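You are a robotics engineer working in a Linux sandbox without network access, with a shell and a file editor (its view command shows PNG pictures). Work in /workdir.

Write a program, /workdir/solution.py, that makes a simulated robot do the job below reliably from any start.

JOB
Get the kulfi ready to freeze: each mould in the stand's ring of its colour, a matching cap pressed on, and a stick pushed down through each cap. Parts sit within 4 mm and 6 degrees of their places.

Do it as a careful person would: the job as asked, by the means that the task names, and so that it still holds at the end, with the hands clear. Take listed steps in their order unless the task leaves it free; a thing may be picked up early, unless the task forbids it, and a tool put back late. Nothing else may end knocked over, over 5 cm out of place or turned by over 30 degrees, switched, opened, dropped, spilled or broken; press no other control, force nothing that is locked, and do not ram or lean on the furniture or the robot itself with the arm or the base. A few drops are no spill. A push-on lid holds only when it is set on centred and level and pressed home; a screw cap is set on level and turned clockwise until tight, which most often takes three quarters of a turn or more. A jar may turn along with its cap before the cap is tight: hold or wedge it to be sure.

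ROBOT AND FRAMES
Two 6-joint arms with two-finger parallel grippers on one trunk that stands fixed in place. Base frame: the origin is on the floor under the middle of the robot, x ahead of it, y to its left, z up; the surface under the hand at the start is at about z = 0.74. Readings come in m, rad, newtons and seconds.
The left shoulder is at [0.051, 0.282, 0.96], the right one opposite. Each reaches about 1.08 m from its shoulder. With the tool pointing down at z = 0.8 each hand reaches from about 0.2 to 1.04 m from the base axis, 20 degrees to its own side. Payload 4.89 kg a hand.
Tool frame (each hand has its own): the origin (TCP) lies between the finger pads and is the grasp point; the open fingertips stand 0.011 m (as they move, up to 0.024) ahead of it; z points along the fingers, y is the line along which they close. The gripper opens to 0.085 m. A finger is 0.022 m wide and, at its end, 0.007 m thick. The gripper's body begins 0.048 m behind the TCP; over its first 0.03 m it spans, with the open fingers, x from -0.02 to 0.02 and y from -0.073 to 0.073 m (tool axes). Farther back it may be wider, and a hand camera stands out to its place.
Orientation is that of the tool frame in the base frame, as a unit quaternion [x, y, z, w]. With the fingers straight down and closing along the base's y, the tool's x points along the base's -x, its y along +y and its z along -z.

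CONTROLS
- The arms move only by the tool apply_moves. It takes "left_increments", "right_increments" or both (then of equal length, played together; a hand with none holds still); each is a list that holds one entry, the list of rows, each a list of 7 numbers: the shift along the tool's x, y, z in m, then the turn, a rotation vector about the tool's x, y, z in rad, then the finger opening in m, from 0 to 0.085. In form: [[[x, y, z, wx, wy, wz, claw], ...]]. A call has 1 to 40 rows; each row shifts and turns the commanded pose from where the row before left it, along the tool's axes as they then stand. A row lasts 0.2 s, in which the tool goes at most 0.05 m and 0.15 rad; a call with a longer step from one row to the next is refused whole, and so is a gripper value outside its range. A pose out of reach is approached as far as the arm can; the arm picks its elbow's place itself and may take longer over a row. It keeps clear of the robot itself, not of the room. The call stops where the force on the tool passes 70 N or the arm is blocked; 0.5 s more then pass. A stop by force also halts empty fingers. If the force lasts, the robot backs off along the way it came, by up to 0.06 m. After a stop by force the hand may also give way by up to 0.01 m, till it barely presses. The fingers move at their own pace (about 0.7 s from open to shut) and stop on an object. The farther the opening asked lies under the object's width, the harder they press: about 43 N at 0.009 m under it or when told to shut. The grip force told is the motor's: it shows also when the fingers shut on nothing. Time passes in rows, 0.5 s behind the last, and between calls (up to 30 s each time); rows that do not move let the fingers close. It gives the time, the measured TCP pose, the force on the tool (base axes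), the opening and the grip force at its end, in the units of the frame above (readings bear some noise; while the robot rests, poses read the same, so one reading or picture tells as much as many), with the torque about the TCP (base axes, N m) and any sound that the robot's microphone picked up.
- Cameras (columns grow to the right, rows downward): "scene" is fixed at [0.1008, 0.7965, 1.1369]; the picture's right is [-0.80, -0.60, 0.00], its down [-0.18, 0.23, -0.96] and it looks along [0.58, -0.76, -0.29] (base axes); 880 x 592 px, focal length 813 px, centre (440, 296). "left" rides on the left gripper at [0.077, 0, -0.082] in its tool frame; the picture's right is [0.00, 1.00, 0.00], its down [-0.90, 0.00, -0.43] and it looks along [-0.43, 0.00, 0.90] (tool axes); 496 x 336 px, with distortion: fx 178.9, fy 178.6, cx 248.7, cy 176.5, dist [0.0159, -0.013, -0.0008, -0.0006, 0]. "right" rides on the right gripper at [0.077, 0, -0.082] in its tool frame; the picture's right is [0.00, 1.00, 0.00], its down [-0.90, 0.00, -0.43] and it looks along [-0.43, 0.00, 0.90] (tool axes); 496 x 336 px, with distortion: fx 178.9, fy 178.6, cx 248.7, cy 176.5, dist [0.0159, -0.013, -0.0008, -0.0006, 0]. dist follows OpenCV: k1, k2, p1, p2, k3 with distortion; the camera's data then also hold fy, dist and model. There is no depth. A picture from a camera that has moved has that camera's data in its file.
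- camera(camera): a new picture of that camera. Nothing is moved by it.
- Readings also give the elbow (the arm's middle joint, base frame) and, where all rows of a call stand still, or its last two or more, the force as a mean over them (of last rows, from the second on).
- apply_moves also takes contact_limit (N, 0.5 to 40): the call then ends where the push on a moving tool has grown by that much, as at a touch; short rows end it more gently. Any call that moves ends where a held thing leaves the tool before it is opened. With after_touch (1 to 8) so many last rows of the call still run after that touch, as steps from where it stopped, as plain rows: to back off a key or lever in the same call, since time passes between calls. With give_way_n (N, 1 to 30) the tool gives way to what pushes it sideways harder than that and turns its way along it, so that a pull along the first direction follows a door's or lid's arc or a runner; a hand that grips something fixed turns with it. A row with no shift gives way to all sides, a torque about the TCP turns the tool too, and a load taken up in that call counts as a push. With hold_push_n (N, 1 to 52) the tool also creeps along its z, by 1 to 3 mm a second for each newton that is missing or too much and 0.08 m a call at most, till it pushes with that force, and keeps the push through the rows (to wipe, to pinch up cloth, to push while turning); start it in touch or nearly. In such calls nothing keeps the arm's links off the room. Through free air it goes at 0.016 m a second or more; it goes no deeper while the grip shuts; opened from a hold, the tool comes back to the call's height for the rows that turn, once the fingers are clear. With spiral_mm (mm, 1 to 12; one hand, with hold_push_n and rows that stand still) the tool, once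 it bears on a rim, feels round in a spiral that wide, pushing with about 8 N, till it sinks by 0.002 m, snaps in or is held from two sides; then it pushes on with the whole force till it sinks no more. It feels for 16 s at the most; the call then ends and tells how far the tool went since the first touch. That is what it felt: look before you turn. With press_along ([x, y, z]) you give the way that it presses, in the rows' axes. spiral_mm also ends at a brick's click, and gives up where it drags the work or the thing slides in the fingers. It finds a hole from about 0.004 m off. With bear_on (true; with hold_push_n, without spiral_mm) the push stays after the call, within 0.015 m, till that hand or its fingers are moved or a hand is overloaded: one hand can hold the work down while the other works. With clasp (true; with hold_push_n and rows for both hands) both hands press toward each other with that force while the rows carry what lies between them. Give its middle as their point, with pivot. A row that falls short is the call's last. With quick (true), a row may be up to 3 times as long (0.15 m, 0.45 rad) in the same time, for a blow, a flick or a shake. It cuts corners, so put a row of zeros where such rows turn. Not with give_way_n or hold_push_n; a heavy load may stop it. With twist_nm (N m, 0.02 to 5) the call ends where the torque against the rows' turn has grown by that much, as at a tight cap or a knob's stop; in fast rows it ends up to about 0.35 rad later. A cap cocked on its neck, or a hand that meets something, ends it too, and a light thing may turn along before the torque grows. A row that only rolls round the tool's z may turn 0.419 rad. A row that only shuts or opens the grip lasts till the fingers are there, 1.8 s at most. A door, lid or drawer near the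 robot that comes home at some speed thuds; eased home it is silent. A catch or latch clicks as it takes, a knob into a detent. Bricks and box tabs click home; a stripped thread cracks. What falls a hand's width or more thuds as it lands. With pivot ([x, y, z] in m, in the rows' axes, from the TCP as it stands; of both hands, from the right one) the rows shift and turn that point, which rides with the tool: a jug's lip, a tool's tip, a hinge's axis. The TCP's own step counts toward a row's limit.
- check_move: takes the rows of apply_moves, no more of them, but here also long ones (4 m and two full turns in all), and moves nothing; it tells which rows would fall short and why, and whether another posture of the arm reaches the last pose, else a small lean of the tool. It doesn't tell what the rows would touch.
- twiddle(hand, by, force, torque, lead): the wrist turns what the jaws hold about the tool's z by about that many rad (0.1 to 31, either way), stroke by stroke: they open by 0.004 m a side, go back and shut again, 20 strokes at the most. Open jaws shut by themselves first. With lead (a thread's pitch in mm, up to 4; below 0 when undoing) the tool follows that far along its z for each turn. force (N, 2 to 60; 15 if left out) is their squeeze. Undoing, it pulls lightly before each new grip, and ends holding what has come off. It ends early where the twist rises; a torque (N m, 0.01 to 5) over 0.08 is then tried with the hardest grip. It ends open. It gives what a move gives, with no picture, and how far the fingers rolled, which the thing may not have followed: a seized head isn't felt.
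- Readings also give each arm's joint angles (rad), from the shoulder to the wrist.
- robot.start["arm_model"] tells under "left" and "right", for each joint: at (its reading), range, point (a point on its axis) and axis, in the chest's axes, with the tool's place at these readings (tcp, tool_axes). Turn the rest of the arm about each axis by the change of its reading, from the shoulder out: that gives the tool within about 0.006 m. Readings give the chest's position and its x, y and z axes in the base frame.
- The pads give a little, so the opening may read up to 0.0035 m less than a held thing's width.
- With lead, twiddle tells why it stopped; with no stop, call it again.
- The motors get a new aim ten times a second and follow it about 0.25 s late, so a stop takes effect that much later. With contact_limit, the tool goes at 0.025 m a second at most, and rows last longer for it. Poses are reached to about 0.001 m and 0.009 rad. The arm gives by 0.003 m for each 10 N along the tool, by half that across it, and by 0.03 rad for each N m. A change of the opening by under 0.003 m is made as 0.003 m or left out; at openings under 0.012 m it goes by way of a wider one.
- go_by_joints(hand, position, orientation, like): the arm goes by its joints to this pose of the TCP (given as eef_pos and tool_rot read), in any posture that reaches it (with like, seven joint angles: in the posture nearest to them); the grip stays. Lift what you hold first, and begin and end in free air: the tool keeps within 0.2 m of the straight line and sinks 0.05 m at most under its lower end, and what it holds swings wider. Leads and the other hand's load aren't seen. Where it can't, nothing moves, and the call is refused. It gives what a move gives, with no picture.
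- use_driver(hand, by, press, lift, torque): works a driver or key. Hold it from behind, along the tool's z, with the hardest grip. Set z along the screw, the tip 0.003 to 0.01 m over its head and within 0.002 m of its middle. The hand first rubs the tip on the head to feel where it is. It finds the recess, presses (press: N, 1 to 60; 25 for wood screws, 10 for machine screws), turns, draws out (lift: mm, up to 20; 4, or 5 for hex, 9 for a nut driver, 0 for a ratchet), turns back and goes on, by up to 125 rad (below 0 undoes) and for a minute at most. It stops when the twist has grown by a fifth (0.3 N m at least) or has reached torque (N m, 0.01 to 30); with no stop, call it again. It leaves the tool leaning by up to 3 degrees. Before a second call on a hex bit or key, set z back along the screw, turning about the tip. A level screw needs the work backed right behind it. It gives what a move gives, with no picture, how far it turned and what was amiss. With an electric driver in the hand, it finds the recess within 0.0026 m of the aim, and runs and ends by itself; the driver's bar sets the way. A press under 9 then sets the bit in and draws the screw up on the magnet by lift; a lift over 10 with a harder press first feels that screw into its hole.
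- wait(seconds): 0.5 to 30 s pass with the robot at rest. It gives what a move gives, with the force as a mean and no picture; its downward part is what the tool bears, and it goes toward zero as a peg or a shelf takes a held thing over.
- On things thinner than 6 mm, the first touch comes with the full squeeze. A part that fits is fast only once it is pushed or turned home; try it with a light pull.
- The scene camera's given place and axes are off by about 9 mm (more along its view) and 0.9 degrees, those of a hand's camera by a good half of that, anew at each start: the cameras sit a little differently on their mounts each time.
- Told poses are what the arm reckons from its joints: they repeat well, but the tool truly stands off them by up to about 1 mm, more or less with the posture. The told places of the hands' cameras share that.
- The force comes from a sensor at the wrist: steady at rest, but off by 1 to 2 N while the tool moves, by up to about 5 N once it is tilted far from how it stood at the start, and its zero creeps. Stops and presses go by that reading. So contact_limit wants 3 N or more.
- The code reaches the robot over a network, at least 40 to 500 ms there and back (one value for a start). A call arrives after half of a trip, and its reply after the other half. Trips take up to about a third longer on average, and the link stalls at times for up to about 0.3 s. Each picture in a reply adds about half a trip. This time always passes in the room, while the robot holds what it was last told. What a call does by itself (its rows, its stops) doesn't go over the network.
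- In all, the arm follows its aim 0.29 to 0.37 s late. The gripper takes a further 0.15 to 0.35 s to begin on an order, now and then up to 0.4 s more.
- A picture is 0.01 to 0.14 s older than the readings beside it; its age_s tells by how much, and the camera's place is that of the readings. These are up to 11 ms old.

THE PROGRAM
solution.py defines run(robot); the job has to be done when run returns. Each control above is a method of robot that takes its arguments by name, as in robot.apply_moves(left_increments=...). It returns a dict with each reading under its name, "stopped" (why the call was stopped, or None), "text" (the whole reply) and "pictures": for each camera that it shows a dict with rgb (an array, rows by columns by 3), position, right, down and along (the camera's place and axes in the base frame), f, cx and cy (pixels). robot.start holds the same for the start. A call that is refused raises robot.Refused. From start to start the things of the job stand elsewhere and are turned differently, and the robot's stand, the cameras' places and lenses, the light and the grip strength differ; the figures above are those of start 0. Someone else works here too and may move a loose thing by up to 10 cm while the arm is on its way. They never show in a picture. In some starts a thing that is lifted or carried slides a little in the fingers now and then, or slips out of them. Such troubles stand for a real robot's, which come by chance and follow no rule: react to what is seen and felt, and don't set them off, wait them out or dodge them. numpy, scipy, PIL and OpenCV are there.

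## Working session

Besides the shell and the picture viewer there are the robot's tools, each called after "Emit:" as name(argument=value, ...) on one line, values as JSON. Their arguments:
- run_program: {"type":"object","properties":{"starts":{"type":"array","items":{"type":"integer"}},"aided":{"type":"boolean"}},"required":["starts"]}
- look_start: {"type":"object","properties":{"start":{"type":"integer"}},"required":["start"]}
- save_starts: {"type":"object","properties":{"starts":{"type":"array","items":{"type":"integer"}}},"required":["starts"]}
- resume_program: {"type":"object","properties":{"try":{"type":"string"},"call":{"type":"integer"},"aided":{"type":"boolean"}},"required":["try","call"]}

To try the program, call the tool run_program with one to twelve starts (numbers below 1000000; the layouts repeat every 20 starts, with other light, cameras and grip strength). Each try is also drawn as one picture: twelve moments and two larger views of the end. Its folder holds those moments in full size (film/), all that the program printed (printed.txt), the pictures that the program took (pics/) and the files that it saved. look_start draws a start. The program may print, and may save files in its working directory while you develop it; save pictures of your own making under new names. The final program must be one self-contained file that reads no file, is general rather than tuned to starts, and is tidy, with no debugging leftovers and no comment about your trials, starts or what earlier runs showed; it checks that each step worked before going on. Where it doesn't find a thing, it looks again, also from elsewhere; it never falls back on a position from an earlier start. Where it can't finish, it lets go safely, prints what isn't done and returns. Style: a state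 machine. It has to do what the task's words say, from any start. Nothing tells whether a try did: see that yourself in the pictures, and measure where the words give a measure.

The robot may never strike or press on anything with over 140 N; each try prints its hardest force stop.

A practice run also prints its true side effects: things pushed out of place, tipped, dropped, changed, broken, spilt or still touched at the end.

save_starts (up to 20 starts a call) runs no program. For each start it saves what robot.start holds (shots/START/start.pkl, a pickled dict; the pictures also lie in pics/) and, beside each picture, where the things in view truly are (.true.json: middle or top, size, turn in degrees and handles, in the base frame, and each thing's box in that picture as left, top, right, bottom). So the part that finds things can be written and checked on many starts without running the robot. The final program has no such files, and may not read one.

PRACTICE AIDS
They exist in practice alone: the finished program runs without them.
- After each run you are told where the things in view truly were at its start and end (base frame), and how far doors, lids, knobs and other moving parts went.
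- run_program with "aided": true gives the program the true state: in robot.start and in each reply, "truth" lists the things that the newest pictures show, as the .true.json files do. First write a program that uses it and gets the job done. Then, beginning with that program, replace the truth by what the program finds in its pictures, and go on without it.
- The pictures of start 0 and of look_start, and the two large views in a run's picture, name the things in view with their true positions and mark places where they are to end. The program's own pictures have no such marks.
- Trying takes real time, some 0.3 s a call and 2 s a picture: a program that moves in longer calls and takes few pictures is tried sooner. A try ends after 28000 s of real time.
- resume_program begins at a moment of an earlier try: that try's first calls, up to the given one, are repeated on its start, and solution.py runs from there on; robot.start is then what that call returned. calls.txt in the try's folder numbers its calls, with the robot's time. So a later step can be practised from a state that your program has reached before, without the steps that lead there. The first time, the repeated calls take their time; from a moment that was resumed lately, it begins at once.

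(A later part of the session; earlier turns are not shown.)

Emit:
run_program(starts=[0,3,4,6,7,9,10,20], aided=true)

```text
start 0: the program ran to its end; ended at 324 s after 236 calls; force stops 0; side effects: none; picture: runs/008_start0/film.png
truly, at the start (base frame, m): round kulfi stand middle [0.58, 0.134, 0.79], turned -89.0 degrees; green kulfi mould middle [0.542, 0.46, 0.795], turned -90.0 degrees; kulfi stick middle [0.69, -0.05, 0.81], turned -90.0 degrees; orange kulfi mould middle [0.627, 0.385, 0.795], turned -90.0 degrees; kulfi stick middle [0.69, -0.086, 0.81], turned -90.0 degrees; pink kulfi mould middle [0.542, 0.31, 0.795], turned -90.0 degrees; kulfi stick middle [0.69, -0.122, 0.81], turned -90.0 degrees; green kulfi mould middle [0.542, 0.385, 0.795], turned -90.0 degrees; kulfi stick middle [0.69, -0.158, 0.81], turned -90.0 degrees; orange kulfi mould middle [0.627, 0.31, 0.795], turned -90.0 degrees; kulfi stick middle [0.69, -0.194, 0.81], turned -90.0 degrees; pink kulfi mould middle [0.627, 0.46, 0.795], turned -90.0 degrees; kulfi stick middle [0.69, -0.23, 0.81], turned -90.0 degrees; green kulfi cap middle [0.514, -0.248, 0.758], turned 156.0 degrees; orange kulfi cap middle [0.589, -0.01, 0.756], turned 72.0 degrees; pink kulfi cap middle [0.527, -0.14, 0.758], turned 90.0 degrees
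truly, at the end (base frame, m): round kulfi stand middle [0.581, 0.135, 0.79], turned -88.0 degrees; green kulfi mould middle [0.581, 0.197, 0.795], turned -89.0 degrees; kulfi stick middle [0.634, 0.167, 0.838], turned -90.0 degrees; orange kulfi mould middle [0.526, 0.164, 0.795], turned -24.0 degrees; kulfi stick middle [0.58, 0.197, 0.838], turned -90.0 degrees; pink kulfi mould middle [0.634, 0.167, 0.795], turned -149.0 degrees; kulfi stick middle [0.526, 0.163, 0.838], turned -90.0 degrees; green kulfi mould middle [0.583, 0.074, 0.795], turned -95.0 degrees; kulfi stick middle [0.53, 0.104, 0.838], turned -90.0 degrees; orange kulfi mould middle [0.636, 0.106, 0.795], turned -29.0 degrees; kulfi stick middle [0.582, 0.075, 0.838], turned -90.0 degrees; pink kulfi mould middle [0.529, 0.104, 0.795], turned -153.0 degrees; kulfi stick middle [0.638, 0.104, 0.838], turned -90.0 degrees; green kulfi cap middle [0.583, 0.074, 0.844], turned 156.0 degrees; orange kulfi cap middle [0.589, -0.01, 0.756], turned 72.0 degrees; pink kulfi cap middle [0.529, 0.104, 0.844], turned 90.0 degrees
7]
    go [0.582  0.073  0.8717] 182.9  snap
press [0.5831 0.0736 0.8706] [-6.8, -5.7, 35.6]
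open [0.5841 0.0741 0.8705]
up [0.5824 0.0728 0.9027]
   T green kulfi cap [0.583, 0.074, 0.844] 156.0 0 [0.834, 0.854]
skip tilted {'name': 'orange kulfi cap', 'centre': [0.589, -0.01, 0.756], 'size': [0.049, 0.049, 0.02], 'yaw': 72.0, 'tilt': 15, 'foot_top_z': [0.738, 0.773]}
194.3 held stick [ 0.  0. 67.] 0 0.006 41.0 [0.69, -0.05, 0.81]
197.1 lift stick [ 1.  0. 66.] 0 0.006 40.5 [0.689, -0.05, 0.974]
200.0 over stick [ 0.  1. 67.] 0 0.006 40.7 [0.633, 0.169, 0.973]
201.6 over2 stick [ 0. -0. 66.] 0 0.006 40.7 [0.634, 0.167, 0.929]
touch [0.6339 0.1674 0.9051]
   T kulfi stick [0.633, 0.165, 0.839] -90.0 2 [0.776, 0.901]
216.3 held stick [ 0.  1. 67.] 0 0.006 41.1 [0.69, -0.086, 0.81]
219.0 lift stick [ 1.  0. 67.] 0 0.006 40.2 [0.689, -0.086, 0.973]
222.5 over stick [ 0. -0. 66.] 0 0.006 41.2 [0.578, 0.197, 0.973]
224.1 over2 stick [ 1. -0. 67.] 0 0.006 40.9 [0.58, 0.197, 0.928]
touch [0.5806 0.1973 0.9047]
   T kulfi stick [0.579, 0.196, 0.839] -90.0 1 [0.776, 0.901]
239.2 held stick [-0.  0. 67.] 0 0.006 40.9 [0.69, -0.122, 0.81]
242.0 lift stick [-0.  0. 66.] 0 0.006 40.9 [0.69, -0.122, 0.974]
245.7 over stick [-1.  1. 65.] 0 0.006 41.2 [0.526, 0.164, 0.974]
247.2 over2 stick [-1. -0. 66.] 0 0.006 41.0 [0.526, 0.163, 0.929]
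touch [0.526  0.1631 0.9045]
   T kulfi stick [0.525, 0.164, 0.839] -90.0 1 [0.776, 0.901]
262.4 held stick [-1. -0. 66.] 0 0.006 41.2 [0.69, -0.158, 0.81]
265.1 lift stick [-1. -0. 66.] 0 0.006 40.8 [0.69, -0.158, 0.974]
268.6 over stick [-1.  0. 66.] 0 0.006 40.8 [0.529, 0.103, 0.974]
270.1 over2 stick [-1.  0. 66.] 0 0.006 40.9 [0.529, 0.104, 0.928]
touch [0.5292 0.104  0.9044]
   T kulfi stick [0.53, 0.104, 0.838] -90.0 0 [0.776, 0.901]
285.4 held stick [ 1.  0. 66.] 0 0.006 40.5 [0.69, -0.194, 0.811]
288.2 lift stick [ 1.  0. 67.] 0 0.006 41.1 [0.689, -0.194, 0.973]
291.5 over stick [ 0.  1. 67.] 0 0.006 40.9 [0.583, 0.074, 0.973]
293.0 over2 stick [ 1.  1. 66.] 0 0.006 41.1 [0.582, 0.075, 0.929]
touch [0.5835 0.0748 0.9048]
   T kulfi stick [0.582, 0.075, 0.838] -90.0 0 [0.776, 0.901]
308.1 held stick [ 0. -0. 67.] 0 0.006 40.9 [0.69, -0.23, 0.81]
310.8 lift stick [ 0. -0. 66.] 0 0.006 41.3 [0.69, -0.23, 0.974]
314.6 over stick [ 0.  1. 67.] 0 0.006 40.9 [0.635, 0.107, 0.973]
316.1 over2 stick [ 1.  1. 66.] 0 0.006 40.9 [0.635, 0.107, 0.928]
touch [0.6357 0.1067 0.9047]
   T kulfi stick [0.638, 0.104, 0.838] -90.0 4 [0.776, 0.901]

start 3: the program ran to its end; ended at 368 s after 238 calls; force stops 0; side effects: none; picture: runs/008_start3/film.png
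truly, at the start (base frame, m): round kulfi stand middle [0.544, 0.154, 0.79], turned -92.0 degrees; green kulfi mould middle [0.542, 0.51, 0.795], turned -90.0 degrees; kulfi stick middle [0.69, 0.0, 0.81], turned -90.0 degrees; orange kulfi mould middle [0.627, 0.435, 0.795], turned -90.0 degrees; kulfi stick middle [0.69, -0.036, 0.81], turned -90.0 degrees; pink kulfi mould middle [0.542, 0.36, 0.795], turned -90.0 degrees; kulfi stick middle [0.69, -0.072, 0.81], turned -90.0 degrees; green kulfi mould middle [0.542, 0.435, 0.795], turned -90.0 degrees; kulfi stick middle [0.69, -0.108, 0.81], turned -90.0 degrees; orange kulfi mould middle [0.627, 0.36, 0.795], turned -90.0 degrees; kulfi stick middle [0.69, -0.144, 0.81], turned -90.0 degrees; pink kulfi mould middle [0.627, 0.51, 0.795], turned -90.0 degrees; kulfi stick middle [0.69, -0.18, 0.81], turned -90.0 degrees; green kulfi cap middle [0.491, -0.204, 0.755], turned 113.0 degrees; orange kulfi cap middle [0.607, -0.012, 0.758], turned 90.0 degrees; pink kulfi cap middle [0.514, -0.086, 0.758], turned -147.0 degrees
truly, at the end (base frame, m): round kulfi stand middle [0.545, 0.155, 0.79], turned -92.0 degrees; green kulfi mould middle [0.547, 0.216, 0.795], turned -92.0 degrees; kulfi stick middle [0.598, 0.181, 0.838], turned -90.0 degrees; orange kulfi mould middle [0.493, 0.189, 0.795], turned -40.0 degrees; kulfi stick middle [0.545, 0.214, 0.838], turned -90.0 degrees; pink kulfi mould middle [0.6, 0.183, 0.795], turned -152.0 degrees; kulfi stick middle [0.491, 0.187, 0.838], turned -90.0 degrees; green kulfi mould middle [0.542, 0.435, 0.795], turned -89.0 degrees; kulfi stick middle [0.489, 0.128, 0.839], turned -66.0 degrees; orange kulfi mould middle [0.598, 0.121, 0.795], turned -32.0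 degrees; kulfi stick middle [0.474, -0.005, 0.75], turned 112.0 degrees; pink kulfi mould middle [0.489, 0.127, 0.795], turned -149.0 degrees; kulfi stick middle [0.597, 0.121, 0.838], turned -107.0 degrees; green kulfi cap middle [0.491, -0.204, 0.755], turned 113.0 degrees; orange kulfi cap middle [0.598, 0.121, 0.844], turned 91.0 degrees; pink kulfi cap middle [0.489, 0.127, 0.844], turned -146.0 degrees
6]
open [0.5971 0.1208 0.8712]
up [0.5959 0.119  0.903 ]
   T orange kulfi cap [0.598, 0.121, 0.844] 91.0 0 [0.834, 0.854]
213.8 held stick [-1.  0. 65.] 0 0.006 33.2 [0.69, 0.001, 0.811]
216.8 lift stick [-1.  1. 65.] 0 0.006 32.9 [0.69, 0.001, 0.974]
219.7 over stick [-1.  1. 65.] 0 0.006 33.3 [0.6, 0.184, 0.974]
221.4 over2 stick [-0.  1. 65.] 0 0.006 33.3 [0.6, 0.183, 0.929]
touch [0.6003 0.1827 0.9041]
   T kulfi stick [0.598, 0.181, 0.838] -90.0 3 [0.776, 0.901]
237.0 held stick [-1.  1. 66.] 0 0.006 32.8 [0.69, -0.035, 0.811]
240.0 lift stick [-1.  1. 67.] 0 0.006 33.0 [0.69, -0.035, 0.973]
243.5 over stick [-0.  0. 67.] 0 0.006 33.0 [0.547, 0.217, 0.972]
245.2 over2 stick [-0.  1. 66.] 0 0.006 33.1 [0.547, 0.217, 0.928]
touch [0.5473 0.2168 0.9048]
   T kulfi stick [0.545, 0.213, 0.838] -90.0 4 [0.776, 0.901]
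261.8 held stick [-1.  1. 66.] 0 0.006 33.1 [0.69, -0.072, 0.811]
264.7 lift stick [-1.  1. 67.] 0 0.006 33.1 [0.69, -0.072, 0.973]
268.6 over stick [-1.  0. 67.] 0 0.006 32.5 [0.493, 0.187, 0.973]
270.4 over2 stick [-0.  1. 66.] 0 0.006 32.7 [0.493, 0.19, 0.928]
touch [0.4934 0.1892 0.9052]
   T kulfi stick [0.491, 0.187, 0.839] -90.0 3 [0.776, 0.901]
286.5 held stick [ 0.  1. 67.] 0 0.006 33.1 [0.69, -0.108, 0.81]
289.5 lift stick [ 0.  1. 67.] 0 0.006 32.8 [0.689, -0.108, 0.973]
293.2 over stick [ 1.  0. 67.] 0 0.006 33.3 [0.489, 0.125, 0.973]
294.9 over2 stick [ 0.  0. 66.] 0 0.006 33.2 [0.49, 0.124, 0.928]
touch [0.4909 0.1241 0.9053]
   T kulfi stick [0.49, 0.124, 0.838] -90.0 0 [0.776, 0.901]
311.4 held stick [ 0.  1. 66.] 0 0.006 32.9 [0.69, -0.144, 0.811]
314.3 lift stick [-0.  1. 67.] 0 0.006 33.1 [0.69, -0.144, 0.974]
317.8 over stick [ 0.  0. 67.] 0 0.006 32.8 [0.542, 0.092, 0.973]
319.5 over2 stick [ 0.  1. 67.] 0 0.006 32.7 [0.491, 0.124, 0.928]
touch [0.4914 0.1236 0.9834]
spiral [0.4914 0.1242 0.9821] ['clock: 338.9', 'the right tool went since the first touch: [0.0002, 0.0005, -0.0011]']
touch [0.4912 0.1244 0.9821]
   T kulfi stick [0.489, 0.128, 0.839] -66.0 2 [0.776, 0.901]
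   T kulfi stick [0.491, 0.125, 0.916] -77.0 2 [0.854, 0.979]
    go [ 0.69 -0.18  0.95] 346.0  thud
351.2 held stick [ 0.  1. 66.] 0 0.006 33.2 [0.69, -0.179, 0.811]
354.2 lift stick [-0.  1. 66.] 0 0.006 32.8 [0.69, -0.179, 0.974]
357.9 over stick [ 1.  0. 66.] 0 0.006 32.9 [0.597, 0.122, 0.973]
359.7 over2 stick [ 0.  0. 65.] 0 0.006 32.9 [0.598, 0.121, 0.929]
touch [0.5984 0.121  0.9042]
   T kulfi stick [0.597, 0.121, 0.838] -107.0 0 [0.776, 0.901]

start 4: the program ran to its end; ended at 326 s after 236 calls; force stops 0; side effects: none; picture: runs/008_start4/film.png
truly, at the start (base frame, m): round kulfi stand middle [0.581, 0.184, 0.79], turned -89.0 degrees; green kulfi mould middle [0.536, 0.522, 0.795], turned -89.0 degrees; kulfi stick middle [0.691, -0.005, 0.81], turned -91.0 degrees; orange kulfi mould middle [0.623, 0.449, 0.795], turned -89.0 degrees; kulfi stick middle [0.69, -0.041, 0.81], turned -91.0 degrees; pink kulfi mould middle [0.539, 0.372, 0.795], turned -89.0 degrees; kulfi stick middle [0.69, -0.077, 0.81], turned -91.0 degrees; green kulfi mould middle [0.538, 0.447, 0.795], turned -89.0 degrees; kulfi stick middle [0.689, -0.113, 0.81], turned -91.0 degrees; orange kulfi mould middle [0.624, 0.374, 0.795], turned -89.0 degrees; kulfi stick middle [0.688, -0.149, 0.81], turned -91.0 degrees; pink kulfi mould middle [0.621, 0.524, 0.795], turned -89.0 degrees; kulfi stick middle [0.687, -0.185, 0.81], turned -91.0 degrees; green kulfi cap middle [0.482, -0.211, 0.755], turned 66.0 degrees; orange kulfi cap middle [0.641, 0.005, 0.758], turned -67.0 degrees; pink kulfi cap middle [0.531, -0.115, 0.758], turned 70.0 degrees
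truly, at the end (base frame, m): round kulfi stand middle [0.582, 0.185, 0.79], turned -89.0 degrees; green kulfi mould middle [0.582, 0.248, 0.795], turned -88.0 degrees; kulfi stick middle [0.636, 0.216, 0.838], turned -92.0 degrees; orange kulfi mould middle [0.528, 0.215, 0.795], turned -28.0 degrees; kulfi stick middle [0.579, 0.245, 0.838], turned -92.0 degrees; pink kulfi mould middle [0.636, 0.216, 0.795], turned -148.0 degrees; kulfi stick middle [0.527, 0.215, 0.838], turned -92.0 degrees; green kulfi mould middle [0.583, 0.123, 0.795], turned -88.0 degrees; kulfi stick middle [0.53, 0.155, 0.838], turned -92.0 degrees; orange kulfi mould middle [0.636, 0.155, 0.795], turned -28.0 degrees; kulfi stick middle [0.585, 0.123, 0.839], turned -92.0 degrees; pink kulfi mould middle [0.53, 0.154, 0.795], turned -148.0 degrees; kulfi stick middle [0.636, 0.156, 0.838], turned -92.0 degrees; green kulfi cap middle [0.482, -0.211, 0.755], turned 66.0 degrees; orange kulfi cap middle [0.636, 0.155, 0.844], turned -67.0 degrees; pink kulfi cap middle [0.53, 0.154, 0.844], turned 70.0 degrees
1.] 0 0.0139 32.2 [0.635, 0.155, 0.869]
180.3 over2 orange kulfi cap [ 0. -0. 31.] 0 0.0139 32.4 [0.636, 0.155, 0.854]
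touch [0.6358 0.1552 0.8763]
    go [0.636  0.155  0.8763] 184.8  snap
press [0.6367 0.1555 0.8703] [-2.0, -3.9, 33.6]
open [0.6366 0.1553 0.8704]
up [0.6349 0.1543 0.9026]
   T orange kulfi cap [0.636, 0.155, 0.844] -67.0 0 [0.834, 0.854]
195.1 held stick [ 0. -0. 66.] 0 0.006 34.6 [0.691, -0.005, 0.811]
197.9 lift stick [-0. -0. 66.] 0 0.006 35.1 [0.691, -0.005, 0.974]
200.9 over stick [-1. -0. 66.] 0 0.006 34.8 [0.636, 0.217, 0.974]
202.4 over2 stick [-0. -1. 66.] 0 0.006 34.5 [0.636, 0.216, 0.928]
touch [0.6359 0.2162 0.9045]
   T kulfi stick [0.636, 0.216, 0.838] -92.0 0 [0.776, 0.901]
217.5 held stick [ 1. -1. 67.] 0 0.006 35.1 [0.69, -0.041, 0.81]
220.2 lift stick [ 0. -1. 67.] 0 0.006 34.9 [0.69, -0.041, 0.973]
223.8 over stick [ 0. -0. 67.] 0 0.006 34.8 [0.58, 0.248, 0.973]
225.4 over2 stick [-1. -1. 66.] 0 0.006 35.0 [0.582, 0.248, 0.929]
touch [0.5823 0.2493 0.9053]
   T kulfi stick [0.579, 0.245, 0.838] -92.0 4 [0.776, 0.901]
240.6 held stick [ 1.  0. 65.] 0 0.006 35.2 [0.69, -0.077, 0.811]
243.3 lift stick [ 1. -1. 66.] 0 0.006 34.7 [0.689, -0.078, 0.974]
247.1 over stick [ 1.  0. 66.] 0 0.006 34.9 [0.527, 0.215, 0.974]
248.7 over2 stick [ 1. -1. 66.] 0 0.006 35.0 [0.527, 0.214, 0.929]
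touch [0.5281 0.2149 0.9042]
   T kulfi stick [0.526, 0.215, 0.838] -92.0 0 [0.776, 0.901]
264.1 held stick [-0. -0. 65.] 0 0.006 34.9 [0.689, -0.113, 0.811]
266.9 lift stick [ 1. -0. 66.] 0 0.006 35.0 [0.688, -0.113, 0.974]
270.4 over stick [-0. -0. 66.] 0 0.006 35.7 [0.529, 0.154, 0.974]
272.0 over2 stick [ 0. -1. 65.] 0 0.006 34.6 [0.53, 0.154, 0.929]
touch [0.5303 0.1548 0.9038]
   T kulfi stick [0.529, 0.154, 0.838] -92.0 0 [0.776, 0.901]
287.3 held stick [ 0. -0. 66.] 0 0.006 35.4 [0.688, -0.149, 0.811]
290.1 lift stick [ 1. -0. 67.] 0 0.006 34.8 [0.687, -0.149, 0.973]
293.4 over stick [-0. -1. 67.] 0 0.006 35.5 [0.583, 0.123, 0.973]
295.0 over2 stick [ 0. -0. 67.] 0 0.006 34.8 [0.583, 0.123, 0.928]
touch [0.5836 0.1235 0.9047]
   T kulfi stick [0.585, 0.123, 0.839] -92.0 2 [0.776, 0.901]
310.4 held stick [ 0. -0. 67.] 0 0.006 35.1 [0.687, -0.184, 0.81]
313.2 lift stick [ 1. -1. 67.] 0 0.006 35.5 [0.686, -0.185, 0.973]
316.9 over stick [ 0. -1. 67.] 0 0.006 34.8 [0.636, 0.155, 0.973]
318.5 over2 stick [ 0. -1. 67.] 0 0.006 35.0 [0.636, 0.155, 0.928]
touch [0.6367 0.1559 0.9052]
   T kulfi stick [0.636, 0.156, 0.838] -92.0 0 [0.776, 0.901]

start 6: the program ran to its end; ended at 419 s after 236 calls; force stops 0; side effects: none; picture: runs/008_start6/film.png
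truly, at the start (base frame, m): round kulfi stand middle [0.545, 0.139, 0.79], turned -99.0 degrees; green kulfi mould middle [0.553, 0.469, 0.795], turned -92.0 degrees; kulfi stick middle [0.69, -0.05, 0.81], turned -90.0 degrees; orange kulfi mould middle [0.635, 0.39, 0.795], turned -92.0 degrees; kulfi stick middle [0.69, -0.086, 0.81], turned -90.0 degrees; pink kulfi mould middle [0.547, 0.319, 0.795], turned -92.0 degrees; kulfi stick middle [0.69, -0.122, 0.81], turned -90.0 degrees; green kulfi mould middle [0.55, 0.394, 0.795], turned -92.0 degrees; kulfi stick middle [0.69, -0.158, 0.81], turned -90.0 degrees; orange kulfi mould middle [0.632, 0.315, 0.795], turned -92.0 degrees; kulfi stick middle [0.69, -0.194, 0.81], turned -90.0 degrees; pink kulfi mould middle [0.638, 0.465, 0.795], turned -92.0 degrees; kulfi stick middle [0.69, -0.23, 0.81], turned -90.0 degrees; green kulfi cap middle [0.504, -0.234, 0.758], turned -145.0 degrees; orange kulfi cap middle [0.608, -0.016, 0.757], turned -99.0 degrees; pink kulfi cap middle [0.527, -0.14, 0.758], turned 90.0 degrees
truly, at the end (base frame, m): round kulfi stand middle [0.546, 0.14, 0.79], turned -99.0 degrees; green kulfi mould middle [0.556, 0.2, 0.795], turned -102.0 degrees; kulfi stick middle [0.604, 0.161, 0.838], turned -90.0 degrees; orange kulfi mould middle [0.498, 0.178, 0.795], turned -42.0 degrees; kulfi stick middle [0.555, 0.198, 0.839], turned -90.0 degrees; pink kulfi mould middle [0.604, 0.161, 0.795], turned -161.0 degrees; kulfi stick middle [0.497, 0.178, 0.838], turned -90.0 degrees; green kulfi mould middle [0.537, 0.078, 0.795], turned -101.0 degrees; kulfi stick middle [0.487, 0.116, 0.838], turned -90.0 degrees; orange kulfi mould middle [0.595, 0.101, 0.795], turned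 -42.0 degrees; kulfi stick middle [0.536, 0.078, 0.838], turned -90.0 degrees; pink kulfi mould middle [0.488, 0.116, 0.795], turned -161.0 degrees; kulfi stick middle [0.593, 0.099, 0.839], turned -90.0 degrees; green kulfi cap middle [0.537, 0.078, 0.844], turned -144.0 degrees; orange kulfi cap middle [0.608, -0.016, 0.757], turned -99.0 degrees; pink kulfi cap middle [0.488, 0.116, 0.844], turned 91.0 degrees
236.5  snap
press [0.5377 0.0779 0.8705] [-4.2, -3.5, 33.8]
open [0.5376 0.078  0.8701]
up [0.5365 0.0775 0.9035]
   T green kulfi cap [0.537, 0.078, 0.844] -144.0 0 [0.834, 0.854]
skip tilted {'name': 'orange kulfi cap', 'centre': [0.608, -0.016, 0.757], 'size': [0.049, 0.049, 0.02], 'yaw': -99.0, 'tilt': 18, 'foot_top_z': [0.739, 0.776]}
251.3 held stick [-0.  1. 67.] 0 0.0061 37.8 [0.69, -0.049, 0.811]
255.1 lift stick [-0.  0. 67.] 0 0.0061 38.3 [0.69, -0.049, 0.973]
258.8 over stick [ 1.  1. 67.] 0 0.0061 37.9 [0.603, 0.163, 0.972]
261.1 over2 stick [ 0.  0. 67.] 0 0.0061 37.7 [0.604, 0.161, 0.927]
touch [0.6045 0.1617 0.9057]
   T kulfi stick [0.604, 0.162, 0.838] -90.0 0 [0.776, 0.901]
280.2 held stick [-0.  1. 67.] 0 0.0061 38.4 [0.69, -0.085, 0.811]
283.8 lift stick [-0.  1. 68.] 0 0.0061 37.7 [0.69, -0.085, 0.973]
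288.1 over stick [ 0.  0. 67.] 0 0.0061 38.2 [0.555, 0.202, 0.973]
290.4 over2 stick [ 0.  0. 68.] 0 0.0061 38.0 [0.556, 0.201, 0.927]
touch [0.5563 0.2007 0.9059]
   T kulfi stick [0.555, 0.198, 0.839] -90.0 3 [0.776, 0.901]
309.3 held stick [ 1.  0. 67.] 0 0.0061 37.8 [0.69, -0.122, 0.811]
313.0 lift stick [ 1.  1. 68.] 0 0.0061 38.4 [0.69, -0.121, 0.973]
317.7 over stick [ 1.  0. 67.] 0 0.0061 38.2 [0.497, 0.18, 0.973]
320.1 over2 stick [ 1.  1. 68.] 0 0.0061 38.1 [0.497, 0.179, 0.927]
touch [0.4983 0.1786 0.9053]
   T kulfi stick [0.496, 0.178, 0.839] -90.0 1 [0.776, 0.901]
339.8 held stick [ 1.  0. 68.] 0 0.0061 37.8 [0.69, -0.158, 0.81]
343.3 lift stick [ 0.  1. 68.] 0 0.0061 38.1 [0.69, -0.158, 0.973]
347.9 over stick [ 0.  0. 67.] 0 0.0061 38.3 [0.488, 0.118, 0.973]
350.1 over2 stick [ 1.  1. 68.] 0 0.0061 38.2 [0.487, 0.116, 0.927]
touch [0.4886 0.1164 0.9062]
   T kulfi stick [0.487, 0.116, 0.838] -90.0 0 [0.776, 0.901]
369.4 held stick [ 1.  1. 67.] 0 0.0061 37.9 [0.69, -0.194, 0.811]
372.9 lift stick [ 1.  0. 67.] 0 0.0061 38.3 [0.69, -0.194, 0.974]
377.4 over stick [ 1. -0. 67.] 0 0.0061 38.0 [0.536, 0.079, 0.973]
379.7 over2 stick [ 1.  1. 67.] 0 0.0061 37.9 [0.536, 0.079, 0.928]
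touch [0.5381 0.0783 0.9054]
   T kulfi stick [0.536, 0.078, 0.838] -90.0 0 [0.776, 0.901]
398.6 held stick [-0.  1. 67.] 0 0.0061 37.6 [0.69, -0.229, 0.811]
402.2 lift stick [-0.  1. 68.] 0 0.0061 38.1 [0.69, -0.229, 0.973]
406.8 over stick [ 1.  0. 67.] 0 0.0061 38.0 [0.594, 0.101, 0.972]
409.1 over2 stick [ 1.  1. 68.] 0 0.0061 37.5 [0.594, 0.101, 0.927]
touch [0.5958 0.1007 0.9061]
   T kulfi stick [0.593, 0.099, 0.839] -90.0 3 [0.776, 0.901]

start 7: the program ran to its end; ended at 350 s after 251 calls; force stops 0; side effects: none; picture: runs/008_start7/film.png
truly, at the start (base frame, m): round kulfi stand middle [0.549, 0.223, 0.79], turned -99.0 degrees; green kulfi mould middle [0.542, 0.56, 0.795], turned -90.0 degrees; kulfi stick middle [0.677, 0.056, 0.81], turned -89.0 degrees; orange kulfi mould middle [0.627, 0.485, 0.795], turned -90.0 degrees; kulfi stick middle [0.677, 0.02, 0.81], turned -89.0 degrees; pink kulfi mould middle [0.542, 0.41, 0.795], turned -90.0 degrees; kulfi stick middle [0.678, -0.016, 0.81], turned -89.0 degrees; green kulfi mould middle [0.542, 0.485, 0.795], turned -90.0 degrees; kulfi stick middle [0.678, -0.052, 0.81], turned -89.0 degrees; orange kulfi mould middle [0.627, 0.41, 0.795], turned -90.0 degrees; kulfi stick middle [0.679, -0.088, 0.81], turned -89.0 degrees; pink kulfi mould middle [0.627, 0.56, 0.795], turned -90.0 degrees; kulfi stick middle [0.679, -0.124, 0.81], turned -89.0 degrees; green kulfi cap middle [0.498, -0.116, 0.758], turned -60.0 degrees; orange kulfi cap middle [0.63, 0.045, 0.758], turned 73.0 degrees; pink kulfi cap middle [0.515, -0.036, 0.758], turned 91.0 degrees
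truly, at the end (base frame, m): round kulfi stand middle [0.55, 0.223, 0.79], turned -99.0 degrees; green kulfi mould middle [0.559, 0.285, 0.795], turned -99.0 degrees; kulfi stick middle [0.607, 0.245, 0.839], turned -89.0 degrees; orange kulfi mould middle [0.502, 0.262, 0.795], turned -39.0 degrees; kulfi stick middle [0.56, 0.282, 0.838], turned -89.0 degrees; pink kulfi mould middle [0.609, 0.246, 0.795], turned -165.0 degrees; kulfi stick middle [0.503, 0.26, 0.838], turned -89.0 degrees; green kulfi mould middle [0.541, 0.161, 0.795], turned -96.0 degrees; kulfi stick middle [0.492, 0.202, 0.838], turned -89.0 degrees; orange kulfi mould middle [0.598, 0.183, 0.795], turned -38.0 degrees; kulfi stick middle [0.54, 0.162, 0.838], turned -89.0 degrees; pink kulfi mould middle [0.492, 0.202, 0.795], turned -159.0 degrees; kulfi stick middle [0.598, 0.184, 0.838], turned -89.0 degrees; green kulfi cap middle [0.541, 0.161, 0.844], turned -59.0 degrees; orange kulfi cap middle [0.598, 0.183, 0.844], turned 71.0 degrees; pink kulfi cap middle [0.492, 0.202, 0.845], turned 92.0 degrees
2 [0.598, 0.184, 0.869]
203.8 over2 orange kulfi cap [ 0.  0. 31.] 0 0.0144 35.7 [0.598, 0.184, 0.854]
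touch [0.5979 0.1838 0.8761]
    go [0.598  0.184  0.8761] 208.3  snap
press [0.5986 0.1843 0.8703] [-2.8, -3.9, 30.5]
open [0.5984 0.1843 0.8698]
up [0.5973 0.1837 0.9031]
   T orange kulfi cap [0.598, 0.183, 0.844] 71.0 0 [0.834, 0.854]
218.4 held stick [ 0.  0. 65.] 1 0.0059 39.1 [0.676, 0.057, 0.811]
221.2 lift stick [ 0. -0. 65.] 1 0.0059 39.1 [0.675, 0.056, 0.974]
223.9 over stick [ 1. -0. 66.] 1 0.0059 38.8 [0.607, 0.245, 0.974]
225.5 over2 stick [ 1. -0. 66.] 1 0.0059 38.7 [0.608, 0.246, 0.929]
touch [0.6083 0.2458 0.9041]
   T kulfi stick [0.607, 0.245, 0.839] -89.0 3 [0.776, 0.901]
240.1 held stick [-1.  0. 66.] 0 0.0059 39.4 [0.677, 0.02, 0.811]
242.9 lift stick [-1.  0. 67.] 0 0.0059 38.9 [0.677, 0.02, 0.973]
246.4 over stick [ 0.  0. 67.] 0 0.0059 38.7 [0.559, 0.284, 0.974]
248.0 over2 stick [-0.  0. 67.] 0 0.0059 39.5 [0.559, 0.285, 0.929]
touch [0.5592 0.2845 0.9047]
   T kulfi stick [0.56, 0.282, 0.838] -89.0 3 [0.776, 0.901]
263.2 held stick [-1. -0. 65.] 0 0.0059 38.9 [0.678, -0.016, 0.811]
266.0 lift stick [-1. -0. 65.] 0 0.0059 39.4 [0.678, -0.016, 0.974]
269.8 over stick [ 0.  0. 66.] 0 0.0059 39.2 [0.501, 0.263, 0.974]
271.3 over2 stick [ 0.  0. 66.] 0 0.0059 39.1 [0.501, 0.263, 0.929]
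touch [0.5016 0.2629 0.9041]
   T kulfi stick [0.503, 0.26, 0.838] -89.0 4 [0.776, 0.901]
287.3 held stick [-1.  0. 65.] 0 0.0059 38.7 [0.678, -0.052, 0.811]
290.1 lift stick [-1.  0. 65.] 0 0.0059 38.9 [0.678, -0.052, 0.973]
293.7 over stick [-1.  0. 65.] 0 0.0059 38.9 [0.493, 0.2, 0.974]
295.2 over2 stick [-1.  0. 65.] 0 0.0059 39.3 [0.492, 0.201, 0.929]
touch [0.4913 0.2012 0.9036]
   T kulfi stick [0.492, 0.202, 0.838] -89.0 0 [0.776, 0.901]
310.7 held stick [ 0. -0. 65.] 0 0.0059 38.7 [0.679, -0.088, 0.811]
313.4 lift stick [-0. -0. 65.] 0 0.0059 38.6 [0.679, -0.088, 0.974]
316.8 over stick [-0.  1. 65.] 0 0.0059 39.6 [0.54, 0.162, 0.974]
318.3 over2 stick [ 1. -0. 65.] 0 0.0059 38.8 [0.54, 0.161, 0.929]
touch [0.5411 0.1612 0.9036]
   T kulfi stick [0.54, 0.162, 0.838] -89.0 0 [0.776, 0.901]
333.9 held stick [-0.  0. 66.] 0 0.0059 39.2 [0.68, -0.123, 0.811]
336.6 lift stick [-0. -0. 67.] 0 0.0059 38.7 [0.679, -0.124, 0.973]
340.1 over stick [ 0.  1. 66.] 0 0.0059 39.3 [0.598, 0.185, 0.974]
341.7 over2 stick [ 0.  1. 66.] 0 0.0059 39.2 [0.598, 0.184, 0.929]
touch [0.5982 0.183  0.9046]
   T kulfi stick [0.598, 0.184, 0.838] -89.0 0 [0.776, 0.901]

start 9: the program ran to its end; ended at 367 s after 253 calls; force stops 0; side effects: none; picture: runs/008_start9/film.png
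truly, at the start (base frame, m): round kulfi stand middle [0.585, 0.23, 0.79], turned -96.0 degrees; green kulfi mould middle [0.542, 0.56, 0.795], turned -90.0 degrees; kulfi stick middle [0.682, 0.047, 0.81], turned -90.0 degrees; orange kulfi mould middle [0.627, 0.485, 0.795], turned -90.0 degrees; kulfi stick middle [0.682, 0.011, 0.81], turned -90.0 degrees; pink kulfi mould middle [0.542, 0.41, 0.795], turned -90.0 degrees; kulfi stick middle [0.683, -0.025, 0.81], turned -90.0 degrees; green kulfi mould middle [0.542, 0.485, 0.795], turned -90.0 degrees; kulfi stick middle [0.683, -0.061, 0.81], turned -90.0 degrees; orange kulfi mould middle [0.627, 0.41, 0.795], turned -90.0 degrees; kulfi stick middle [0.683, -0.097, 0.81], turned -90.0 degrees; pink kulfi mould middle [0.627, 0.56, 0.795], turned -90.0 degrees; kulfi stick middle [0.684, -0.133, 0.81], turned -90.0 degrees; green kulfi cap middle [0.498, -0.137, 0.758], turned -127.0 degrees; orange kulfi cap middle [0.627, 0.054, 0.758], turned 49.0 degrees; pink kulfi cap middle [0.505, -0.051, 0.758], turned 36.0 degrees
truly, at the end (base frame, m): round kulfi stand middle [0.586, 0.232, 0.79], turned -96.0 degrees; green kulfi mould middle [0.593, 0.295, 0.795], turned -96.0 degrees; kulfi stick middle [0.688, 0.228, 0.743], turned -40.0 degrees; orange kulfi mould middle [0.537, 0.269, 0.795], turned -36.0 degrees; kulfi stick middle [0.653, 0.219, 0.821], turned -106.0 degrees; pink kulfi mould middle [0.644, 0.257, 0.795], turned -156.0 degrees; kulfi stick middle [0.54, 0.268, 0.838], turned -89.0 degrees; green kulfi mould middle [0.58, 0.171, 0.795], turned -95.0 degrees; kulfi stick middle [0.529, 0.209, 0.838], turned -89.0 degrees; orange kulfi mould middle [0.637, 0.196, 0.795], turned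 -35.0 degrees; kulfi stick middle [0.58, 0.172, 0.838], turned -89.0 degrees; pink kulfi mould middle [0.529, 0.208, 0.795], turned -156.0 degrees; kulfi stick middle [0.636, 0.197, 0.838], turned -89.0 degrees; green kulfi cap middle [0.58, 0.171, 0.844], turned -124.0 degrees; orange kulfi cap middle [0.637, 0.196, 0.844], turned 51.0 degrees; pink kulfi cap middle [0.529, 0.208, 0.844], turned 36.0 degrees
7.] 0 0.0147 37.3 [0.635, 0.196, 0.858]
touch [0.6352 0.1953 0.8721]
    go [0.636  0.195  0.8721] 209.0  snap
press [0.6357 0.1953 0.8704] [-5.3, -4.7, 34.7]
open [0.6359 0.1954 0.8705]
up [0.6359 0.195  0.9015]
   T orange kulfi cap [0.636, 0.196, 0.844] 50.0 0 [0.834, 0.854]
220.0 held stick [-1.  1. 66.] 1 0.0061 36.7 [0.683, 0.047, 0.811]
222.7 lift stick [-1.  1. 66.] 1 0.0061 36.3 [0.683, 0.047, 0.973]
225.4 over stick [-0.  0. 66.] 1 0.0061 35.7 [0.651, 0.21, 0.973]
227.0 over2 stick [-1.  0. 66.] 1 0.0061 36.2 [0.653, 0.21, 0.928]
touch [0.6516 0.2096 0.9751]
spiral [0.652  0.2095 0.9738] ['clock: 246.4', 'the right tool went since the first touch: [0.0003, -0.0002, -0.0012]']
touch [0.652  0.2092 0.9738]
    go [0.644 0.257 0.96 ] 250.1  thud
257.7 held stick [ 1.  0. 65.] 1 0.0061 36.6 [0.682, 0.012, 0.811]
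260.4 lift stick [ 0.  0. 65.] 0 0.0061 36.5 [0.682, 0.012, 0.974]
263.6 over stick [ 1.  1. 65.] 0 0.0061 36.0 [0.605, 0.251, 0.974]
265.2 over2 stick [ 0.  1. 66.] 0 0.0061 35.9 [0.607, 0.252, 0.928]
touch [0.607  0.2517 0.9456]
278.9 held stick [ 0.  0. 65.] 0 0.0061 36.0 [0.683, -0.023, 0.811]
281.7 lift stick [ 1.  1. 66.] 0 0.0061 36.3 [0.681, -0.024, 0.973]
285.4 over stick [ 1.  0. 66.] 0 0.0061 35.8 [0.535, 0.268, 0.973]
287.0 over2 stick [ 1.  1. 65.] 0 0.0061 36.2 [0.536, 0.27, 0.93]
touch [0.5373 0.2697 0.9043]
   T kulfi stick [0.54, 0.268, 0.838] -89.0 4 [0.776, 0.901]
303.1 held stick [ 0.  0. 66.] 0 0.0061 35.5 [0.683, -0.059, 0.81]
305.9 lift stick [ 0.  0. 66.] 0 0.0061 35.6 [0.682, -0.06, 0.973]
309.5 over stick [ 0.  0. 65.] 0 0.0061 35.6 [0.529, 0.207, 0.974]
311.1 over2 stick [ 0.  1. 66.] 0 0.0061 36.1 [0.529, 0.209, 0.929]
touch [0.5292 0.2081 0.9036]
   T kulfi stick [0.529, 0.209, 0.838] -89.0 0 [0.776, 0.901]
326.7 held stick [ 0.  1. 65.] 0 0.0061 35.8 [0.684, -0.095, 0.811]
329.4 lift stick [ 0.  1. 66.] 0 0.0061 36.0 [0.683, -0.096, 0.973]
332.8 over stick [ 1.  0. 65.] 0 0.0061 36.5 [0.578, 0.17, 0.974]
334.4 over2 stick [ 1.  0. 65.] 0 0.0061 36.1 [0.579, 0.171, 0.93]
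touch [0.5803 0.1709 0.9039]
   T kulfi stick [0.58, 0.172, 0.838] -89.0 0 [0.776, 0.901]
350.1 held stick [ 1.  1. 65.] 0 0.0061 35.6 [0.684, -0.131, 0.811]
352.9 lift stick [ 1.  1. 65.] 0 0.0061 36.4 [0.683, -0.131, 0.973]
356.6 over stick [ 1.  0. 65.] 0 0.0061 36.0 [0.635, 0.196, 0.975]
358.2 over2 stick [ 1.  0. 65.] 0 0.0061 36.3 [0.636, 0.196, 0.93]
touch [0.6374 0.1966 0.9036]
   T kulfi stick [0.636, 0.197, 0.838] -89.0 0 [0.776, 0.901]

start 10: the program ran to its end; ended at 344 s after 251 calls; force stops 0; side effects: none; picture: runs/008_start10/film.png
truly, at the start (base frame, m): round kulfi stand middle [0.547, 0.118, 0.79], turned -102.0 degrees; green kulfi mould middle [0.542, 0.46, 0.795], turned -90.0 degrees; kulfi stick middle [0.69, -0.05, 0.81], turned -90.0 degrees; orange kulfi mould middle [0.627, 0.385, 0.795], turned -90.0 degrees; kulfi stick middle [0.69, -0.086, 0.81], turned -90.0 degrees; pink kulfi mould middle [0.542, 0.31, 0.795], turned -90.0 degrees; kulfi stick middle [0.69, -0.122, 0.81], turned -90.0 degrees; green kulfi mould middle [0.542, 0.385, 0.795], turned -90.0 degrees; kulfi stick middle [0.69, -0.158, 0.81], turned -90.0 degrees; orange kulfi mould middle [0.627, 0.31, 0.795], turned -90.0 degrees; kulfi stick middle [0.69, -0.194, 0.81], turned -90.0 degrees; pink kulfi mould middle [0.627, 0.46, 0.795], turned -90.0 degrees; kulfi stick middle [0.69, -0.23, 0.81], turned -90.0 degrees; green kulfi cap middle [0.501, -0.218, 0.758], turned 177.0 degrees; orange kulfi cap middle [0.489, -0.045, 0.758], turned 159.0 degrees; pink kulfi cap middle [0.498, -0.14, 0.758], turned -69.0 degrees
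truly, at the end (base frame, m): round kulfi stand middle [0.548, 0.118, 0.79], turned -102.0 degrees; green kulfi mould middle [0.561, 0.179, 0.795], turned -102.0 degrees; kulfi stick middle [0.607, 0.135, 0.838], turned -90.0 degrees; orange kulfi mould middle [0.502, 0.16, 0.795], turned -42.0 degrees; kulfi stick middle [0.56, 0.176, 0.838], turned -90.0 degrees; pink kulfi mould middle [0.607, 0.136, 0.795], turned -162.0 degrees; kulfi stick middle [0.502, 0.16, 0.838], turned -90.0 degrees; green kulfi mould middle [0.536, 0.058, 0.795], turned -102.0 degrees; kulfi stick middle [0.488, 0.099, 0.838], turned -90.0 degrees; orange kulfi mould middle [0.595, 0.076, 0.795], turned -41.0 degrees; kulfi stick middle [0.536, 0.058, 0.838], turned -90.0 degrees; pink kulfi mould middle [0.489, 0.1, 0.795], turned -162.0 degrees; kulfi stick middle [0.594, 0.076, 0.838], turned -90.0 degrees; green kulfi cap middle [0.536, 0.058, 0.844], turned 177.0 degrees; orange kulfi cap middle [0.595, 0.076, 0.844], turned 159.0 degrees; pink kulfi cap middle [0.489, 0.1, 0.844], turned -68.0 degrees
 0.0141 44.6 [0.594, 0.077, 0.872]
200.4 over2 orange kulfi cap [ 1. -0. 28.] 0 0.0141 44.6 [0.594, 0.076, 0.857]
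touch [0.5948 0.0764 0.8801]
    go [0.594  0.076  0.8801] 204.6  snap
press [0.595  0.0766 0.8708] [-4.4, -2.8, 35.0]
open [0.5953 0.0772 0.8706]
up [0.5932 0.0759 0.9036]
   T orange kulfi cap [0.595, 0.076, 0.844] 159.0 0 [0.834, 0.854]
214.4 held stick [ 0. -0. 67.] 0 0.0059 45.9 [0.69, -0.05, 0.81]
217.2 lift stick [-0. -0. 66.] 0 0.0059 46.0 [0.69, -0.05, 0.973]
219.9 over stick [-0.  0. 66.] 0 0.0059 45.7 [0.607, 0.137, 0.973]
221.5 over2 stick [-0.  0. 67.] 0 0.0059 45.8 [0.607, 0.136, 0.928]
touch [0.6073 0.1357 0.9048]
   T kulfi stick [0.607, 0.135, 0.838] -90.0 0 [0.776, 0.901]
236.1 held stick [ 0. -0. 68.] 0 0.0059 45.8 [0.69, -0.086, 0.81]
239.0 lift stick [-0. -0. 68.] 0 0.0059 46.1 [0.69, -0.086, 0.973]
242.3 over stick [ 0.  0. 67.] 0 0.0059 46.3 [0.56, 0.18, 0.973]
243.8 over2 stick [-1.  0. 67.] 0 0.0059 45.7 [0.561, 0.18, 0.928]
touch [0.561  0.1799 0.9059]
   T kulfi stick [0.56, 0.176, 0.838] -90.0 3 [0.776, 0.901]
259.3 held stick [ 1. -1. 66.] 0 0.0059 45.3 [0.69, -0.122, 0.811]
262.1 lift stick [ 0. -1. 66.] 0 0.0059 45.6 [0.69, -0.122, 0.974]
265.8 over stick [ 1.  0. 66.] 0 0.0059 45.8 [0.502, 0.16, 0.973]
267.5 over2 stick [ 1. -0. 67.] 0 0.0059 45.6 [0.502, 0.16, 0.928]
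touch [0.5029 0.1606 0.9049]
   T kulfi stick [0.501, 0.159, 0.839] -90.0 1 [0.776, 0.901]
282.9 held stick [-0.  0. 66.] 0 0.0059 45.6 [0.69, -0.157, 0.811]
285.6 lift stick [-1.  0. 67.] 0 0.0059 46.0 [0.69, -0.157, 0.973]
289.4 over stick [ 0. -0. 67.] 0 0.0059 45.6 [0.488, 0.098, 0.973]
290.9 over2 stick [-0.  0. 66.] 0 0.0059 45.5 [0.488, 0.1, 0.928]
touch [0.4884 0.1001 0.9053]
   T kulfi stick [0.488, 0.099, 0.838] -90.0 0 [0.776, 0.901]
305.9 held stick [ 0. -0. 67.] 0 0.0059 46.1 [0.69, -0.194, 0.811]
308.6 lift stick [-1. -0. 67.] 0 0.0059 45.8 [0.69, -0.194, 0.973]
312.0 over stick [-0. -0. 67.] 0 0.0059 45.5 [0.535, 0.057, 0.973]
313.5 over2 stick [-0. -0. 67.] 0 0.0059 45.4 [0.536, 0.058, 0.928]
touch [0.5362 0.0582 0.9053]
   T kulfi stick [0.535, 0.058, 0.838] -90.0 0 [0.776, 0.901]
328.7 held stick [ 0. -0. 65.] 0 0.0059 46.4 [0.69, -0.23, 0.811]
331.5 lift stick [-0.  0. 66.] 0 0.0059 46.1 [0.69, -0.23, 0.973]
335.0 over stick [ 0. -0. 66.] 0 0.0059 45.5 [0.593, 0.077, 0.973]
336.5 over2 stick [ 0. -0. 66.] 0 0.0059 46.1 [0.594, 0.076, 0.928]
touch [0.5947 0.0766 0.9042]
   T kulfi stick [0.594, 0.076, 0.838] -90.0 0 [0.776, 0.901]

start 20: the program ran to its end; ended at 357 s after 236 calls; force stops 0; side effects: none; picture: runs/008_start20/film.png
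truly, at the start (base frame, m): round kulfi stand middle [0.58, 0.135, 0.79], turned -88.0 degrees; green kulfi mould middle [0.542, 0.46, 0.795], turned -90.0 degrees; kulfi stick middle [0.69, -0.05, 0.81], turned -90.0 degrees; orange kulfi mould middle [0.627, 0.385, 0.795], turned -90.0 degrees; kulfi stick middle [0.69, -0.086, 0.81], turned -90.0 degrees; pink kulfi mould middle [0.542, 0.31, 0.795], turned -90.0 degrees; kulfi stick middle [0.69, -0.122, 0.81], turned -90.0 degrees; green kulfi mould middle [0.542, 0.385, 0.795], turned -90.0 degrees; kulfi stick middle [0.69, -0.158, 0.81], turned -90.0 degrees; orange kulfi mould middle [0.627, 0.31, 0.795], turned -90.0 degrees; kulfi stick middle [0.69, -0.194, 0.81], turned -90.0 degrees; pink kulfi mould middle [0.627, 0.46, 0.795], turned -90.0 degrees; kulfi stick middle [0.69, -0.23, 0.81], turned -90.0 degrees; green kulfi cap middle [0.514, -0.248, 0.758], turned 156.0 degrees; orange kulfi cap middle [0.589, -0.01, 0.756], turned 72.0 degrees; pink kulfi cap middle [0.527, -0.14, 0.758], turned 90.0 degrees
truly, at the end (base frame, m): round kulfi stand middle [0.581, 0.135, 0.79], turned -88.0 degrees; green kulfi mould middle [0.578, 0.198, 0.795], turned -88.0 degrees; kulfi stick middle [0.633, 0.166, 0.839], turned -90.0 degrees; orange kulfi mould middle [0.526, 0.164, 0.795], turned -28.0 degrees; kulfi stick middle [0.577, 0.198, 0.838], turned -90.0 degrees; pink kulfi mould middle [0.634, 0.168, 0.795], turned -148.0 degrees; kulfi stick middle [0.529, 0.165, 0.838], turned -90.0 degrees; green kulfi mould middle [0.582, 0.074, 0.795], turned -88.0 degrees; kulfi stick middle [0.527, 0.102, 0.838], turned -90.0 degrees; orange kulfi mould middle [0.635, 0.106, 0.795], turned -28.0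 degrees; kulfi stick middle [0.581, 0.074, 0.838], turned -90.0 degrees; pink kulfi mould middle [0.527, 0.102, 0.795], turned -148.0 degrees; kulfi stick middle [0.634, 0.106, 0.838], turned -90.0 degrees; green kulfi cap middle [0.582, 0.074, 0.844], turned 158.0 degrees; orange kulfi cap middle [0.589, -0.01, 0.756], turned 72.0 degrees; pink kulfi cap middle [0.527, 0.102, 0.844], turned 90.0 degrees

    go [0.582  0.073  0.8716] 201.0  snap
press [0.5827 0.0739 0.8703] [-6.5, -4.8, 33.3]
open [0.5826 0.0739 0.8699]
up [0.5814 0.0724 0.9031]
   T green kulfi cap [0.582, 0.074, 0.844] 158.0 0 [0.834, 0.854]
skip tilted {'name': 'orange kulfi cap', 'centre': [0.589, -0.01, 0.756], 'size': [0.049, 0.049, 0.02], 'yaw': 72.0, 'tilt': 15, 'foot_top_z': [0.738, 0.773]}
213.8 held stick [ 1. -0. 67.] 0 0.006 42.1 [0.69, -0.05, 0.81]
216.9 lift stick [ 0. -0. 67.] 0 0.006 41.8 [0.69, -0.05, 0.973]
220.3 over stick [ 1. -0. 67.] 0 0.006 41.7 [0.633, 0.168, 0.973]
222.2 over2 stick [ 0. -0. 67.] 0 0.006 41.8 [0.634, 0.168, 0.928]
touch [0.6342 0.1687 0.9053]
   T kulfi stick [0.633, 0.166, 0.839] -90.0 2 [0.776, 0.901]
238.6 held stick [ 1.  1. 66.] 0 0.006 42.0 [0.69, -0.086, 0.811]
241.7 lift stick [ 1. -1. 67.] 0 0.006 42.0 [0.69, -0.087, 0.973]
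245.5 over stick [ 0. -0. 66.] 0 0.006 41.7 [0.578, 0.197, 0.973]
247.3 over2 stick [ 1. -1. 67.] 0 0.006 41.6 [0.577, 0.198, 0.928]
touch [0.578  0.1983 0.9049]
   T kulfi stick [0.576, 0.198, 0.839] -90.0 1 [0.776, 0.901]
263.9 held stick [ 1.  0. 67.] 0 0.006 42.1 [0.69, -0.121, 0.81]
267.1 lift stick [ 1.  0. 66.] 0 0.006 42.1 [0.69, -0.121, 0.974]
271.2 over stick [ 0. -0. 66.] 0 0.006 41.4 [0.526, 0.164, 0.974]
273.1 over2 stick [ 0. -0. 66.] 0 0.006 41.5 [0.526, 0.164, 0.928]
touch [0.5266 0.1639 0.9044]
   T kulfi stick [0.529, 0.165, 0.838] -90.0 4 [0.776, 0.901]
289.8 held stick [-0. -0. 66.] 0 0.006 41.4 [0.69, -0.158, 0.811]
292.8 lift stick [-0. -0. 66.] 0 0.006 42.0 [0.69, -0.158, 0.973]
296.6 over stick [-0.  0. 66.] 0 0.006 41.8 [0.528, 0.102, 0.974]
298.4 over2 stick [-1.  0. 66.] 0 0.006 41.5 [0.527, 0.102, 0.928]
touch [0.527  0.1018 0.9048]
   T kulfi stick [0.527, 0.102, 0.838] -90.0 0 [0.776, 0.901]
314.9 held stick [ 0. -0. 66.] 0 0.006 41.9 [0.69, -0.194, 0.811]
317.9 lift stick [-0. -0. 67.] 0 0.006 41.5 [0.69, -0.194, 0.973]
321.6 over stick [ 0. -0. 66.] 0 0.006 42.2 [0.582, 0.073, 0.973]
323.4 over2 stick [ 1. -0. 67.] 0 0.006 41.5 [0.581, 0.074, 0.928]
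touch [0.582  0.0744 0.9052]
   T kulfi stick [0.581, 0.074, 0.838] -90.0 0 [0.776, 0.901]
340.0 held stick [ 0. -1. 66.] 0 0.006 42.0 [0.69, -0.23, 0.811]
343.0 lift stick [ 1. -1. 66.] 0 0.006 42.2 [0.69, -0.23, 0.974]
346.9 over stick [ 1. -0. 67.] 0 0.006 41.5 [0.634, 0.106, 0.973]
348.8 over2 stick [ 0.  0. 66.] 0 0.006 41.9 [0.634, 0.107, 0.929]
touch [0.6344 0.1067 0.9046]
   T kulfi stick [0.634, 0.106, 0.838] -90.0 0 [0.776, 0.901]
```

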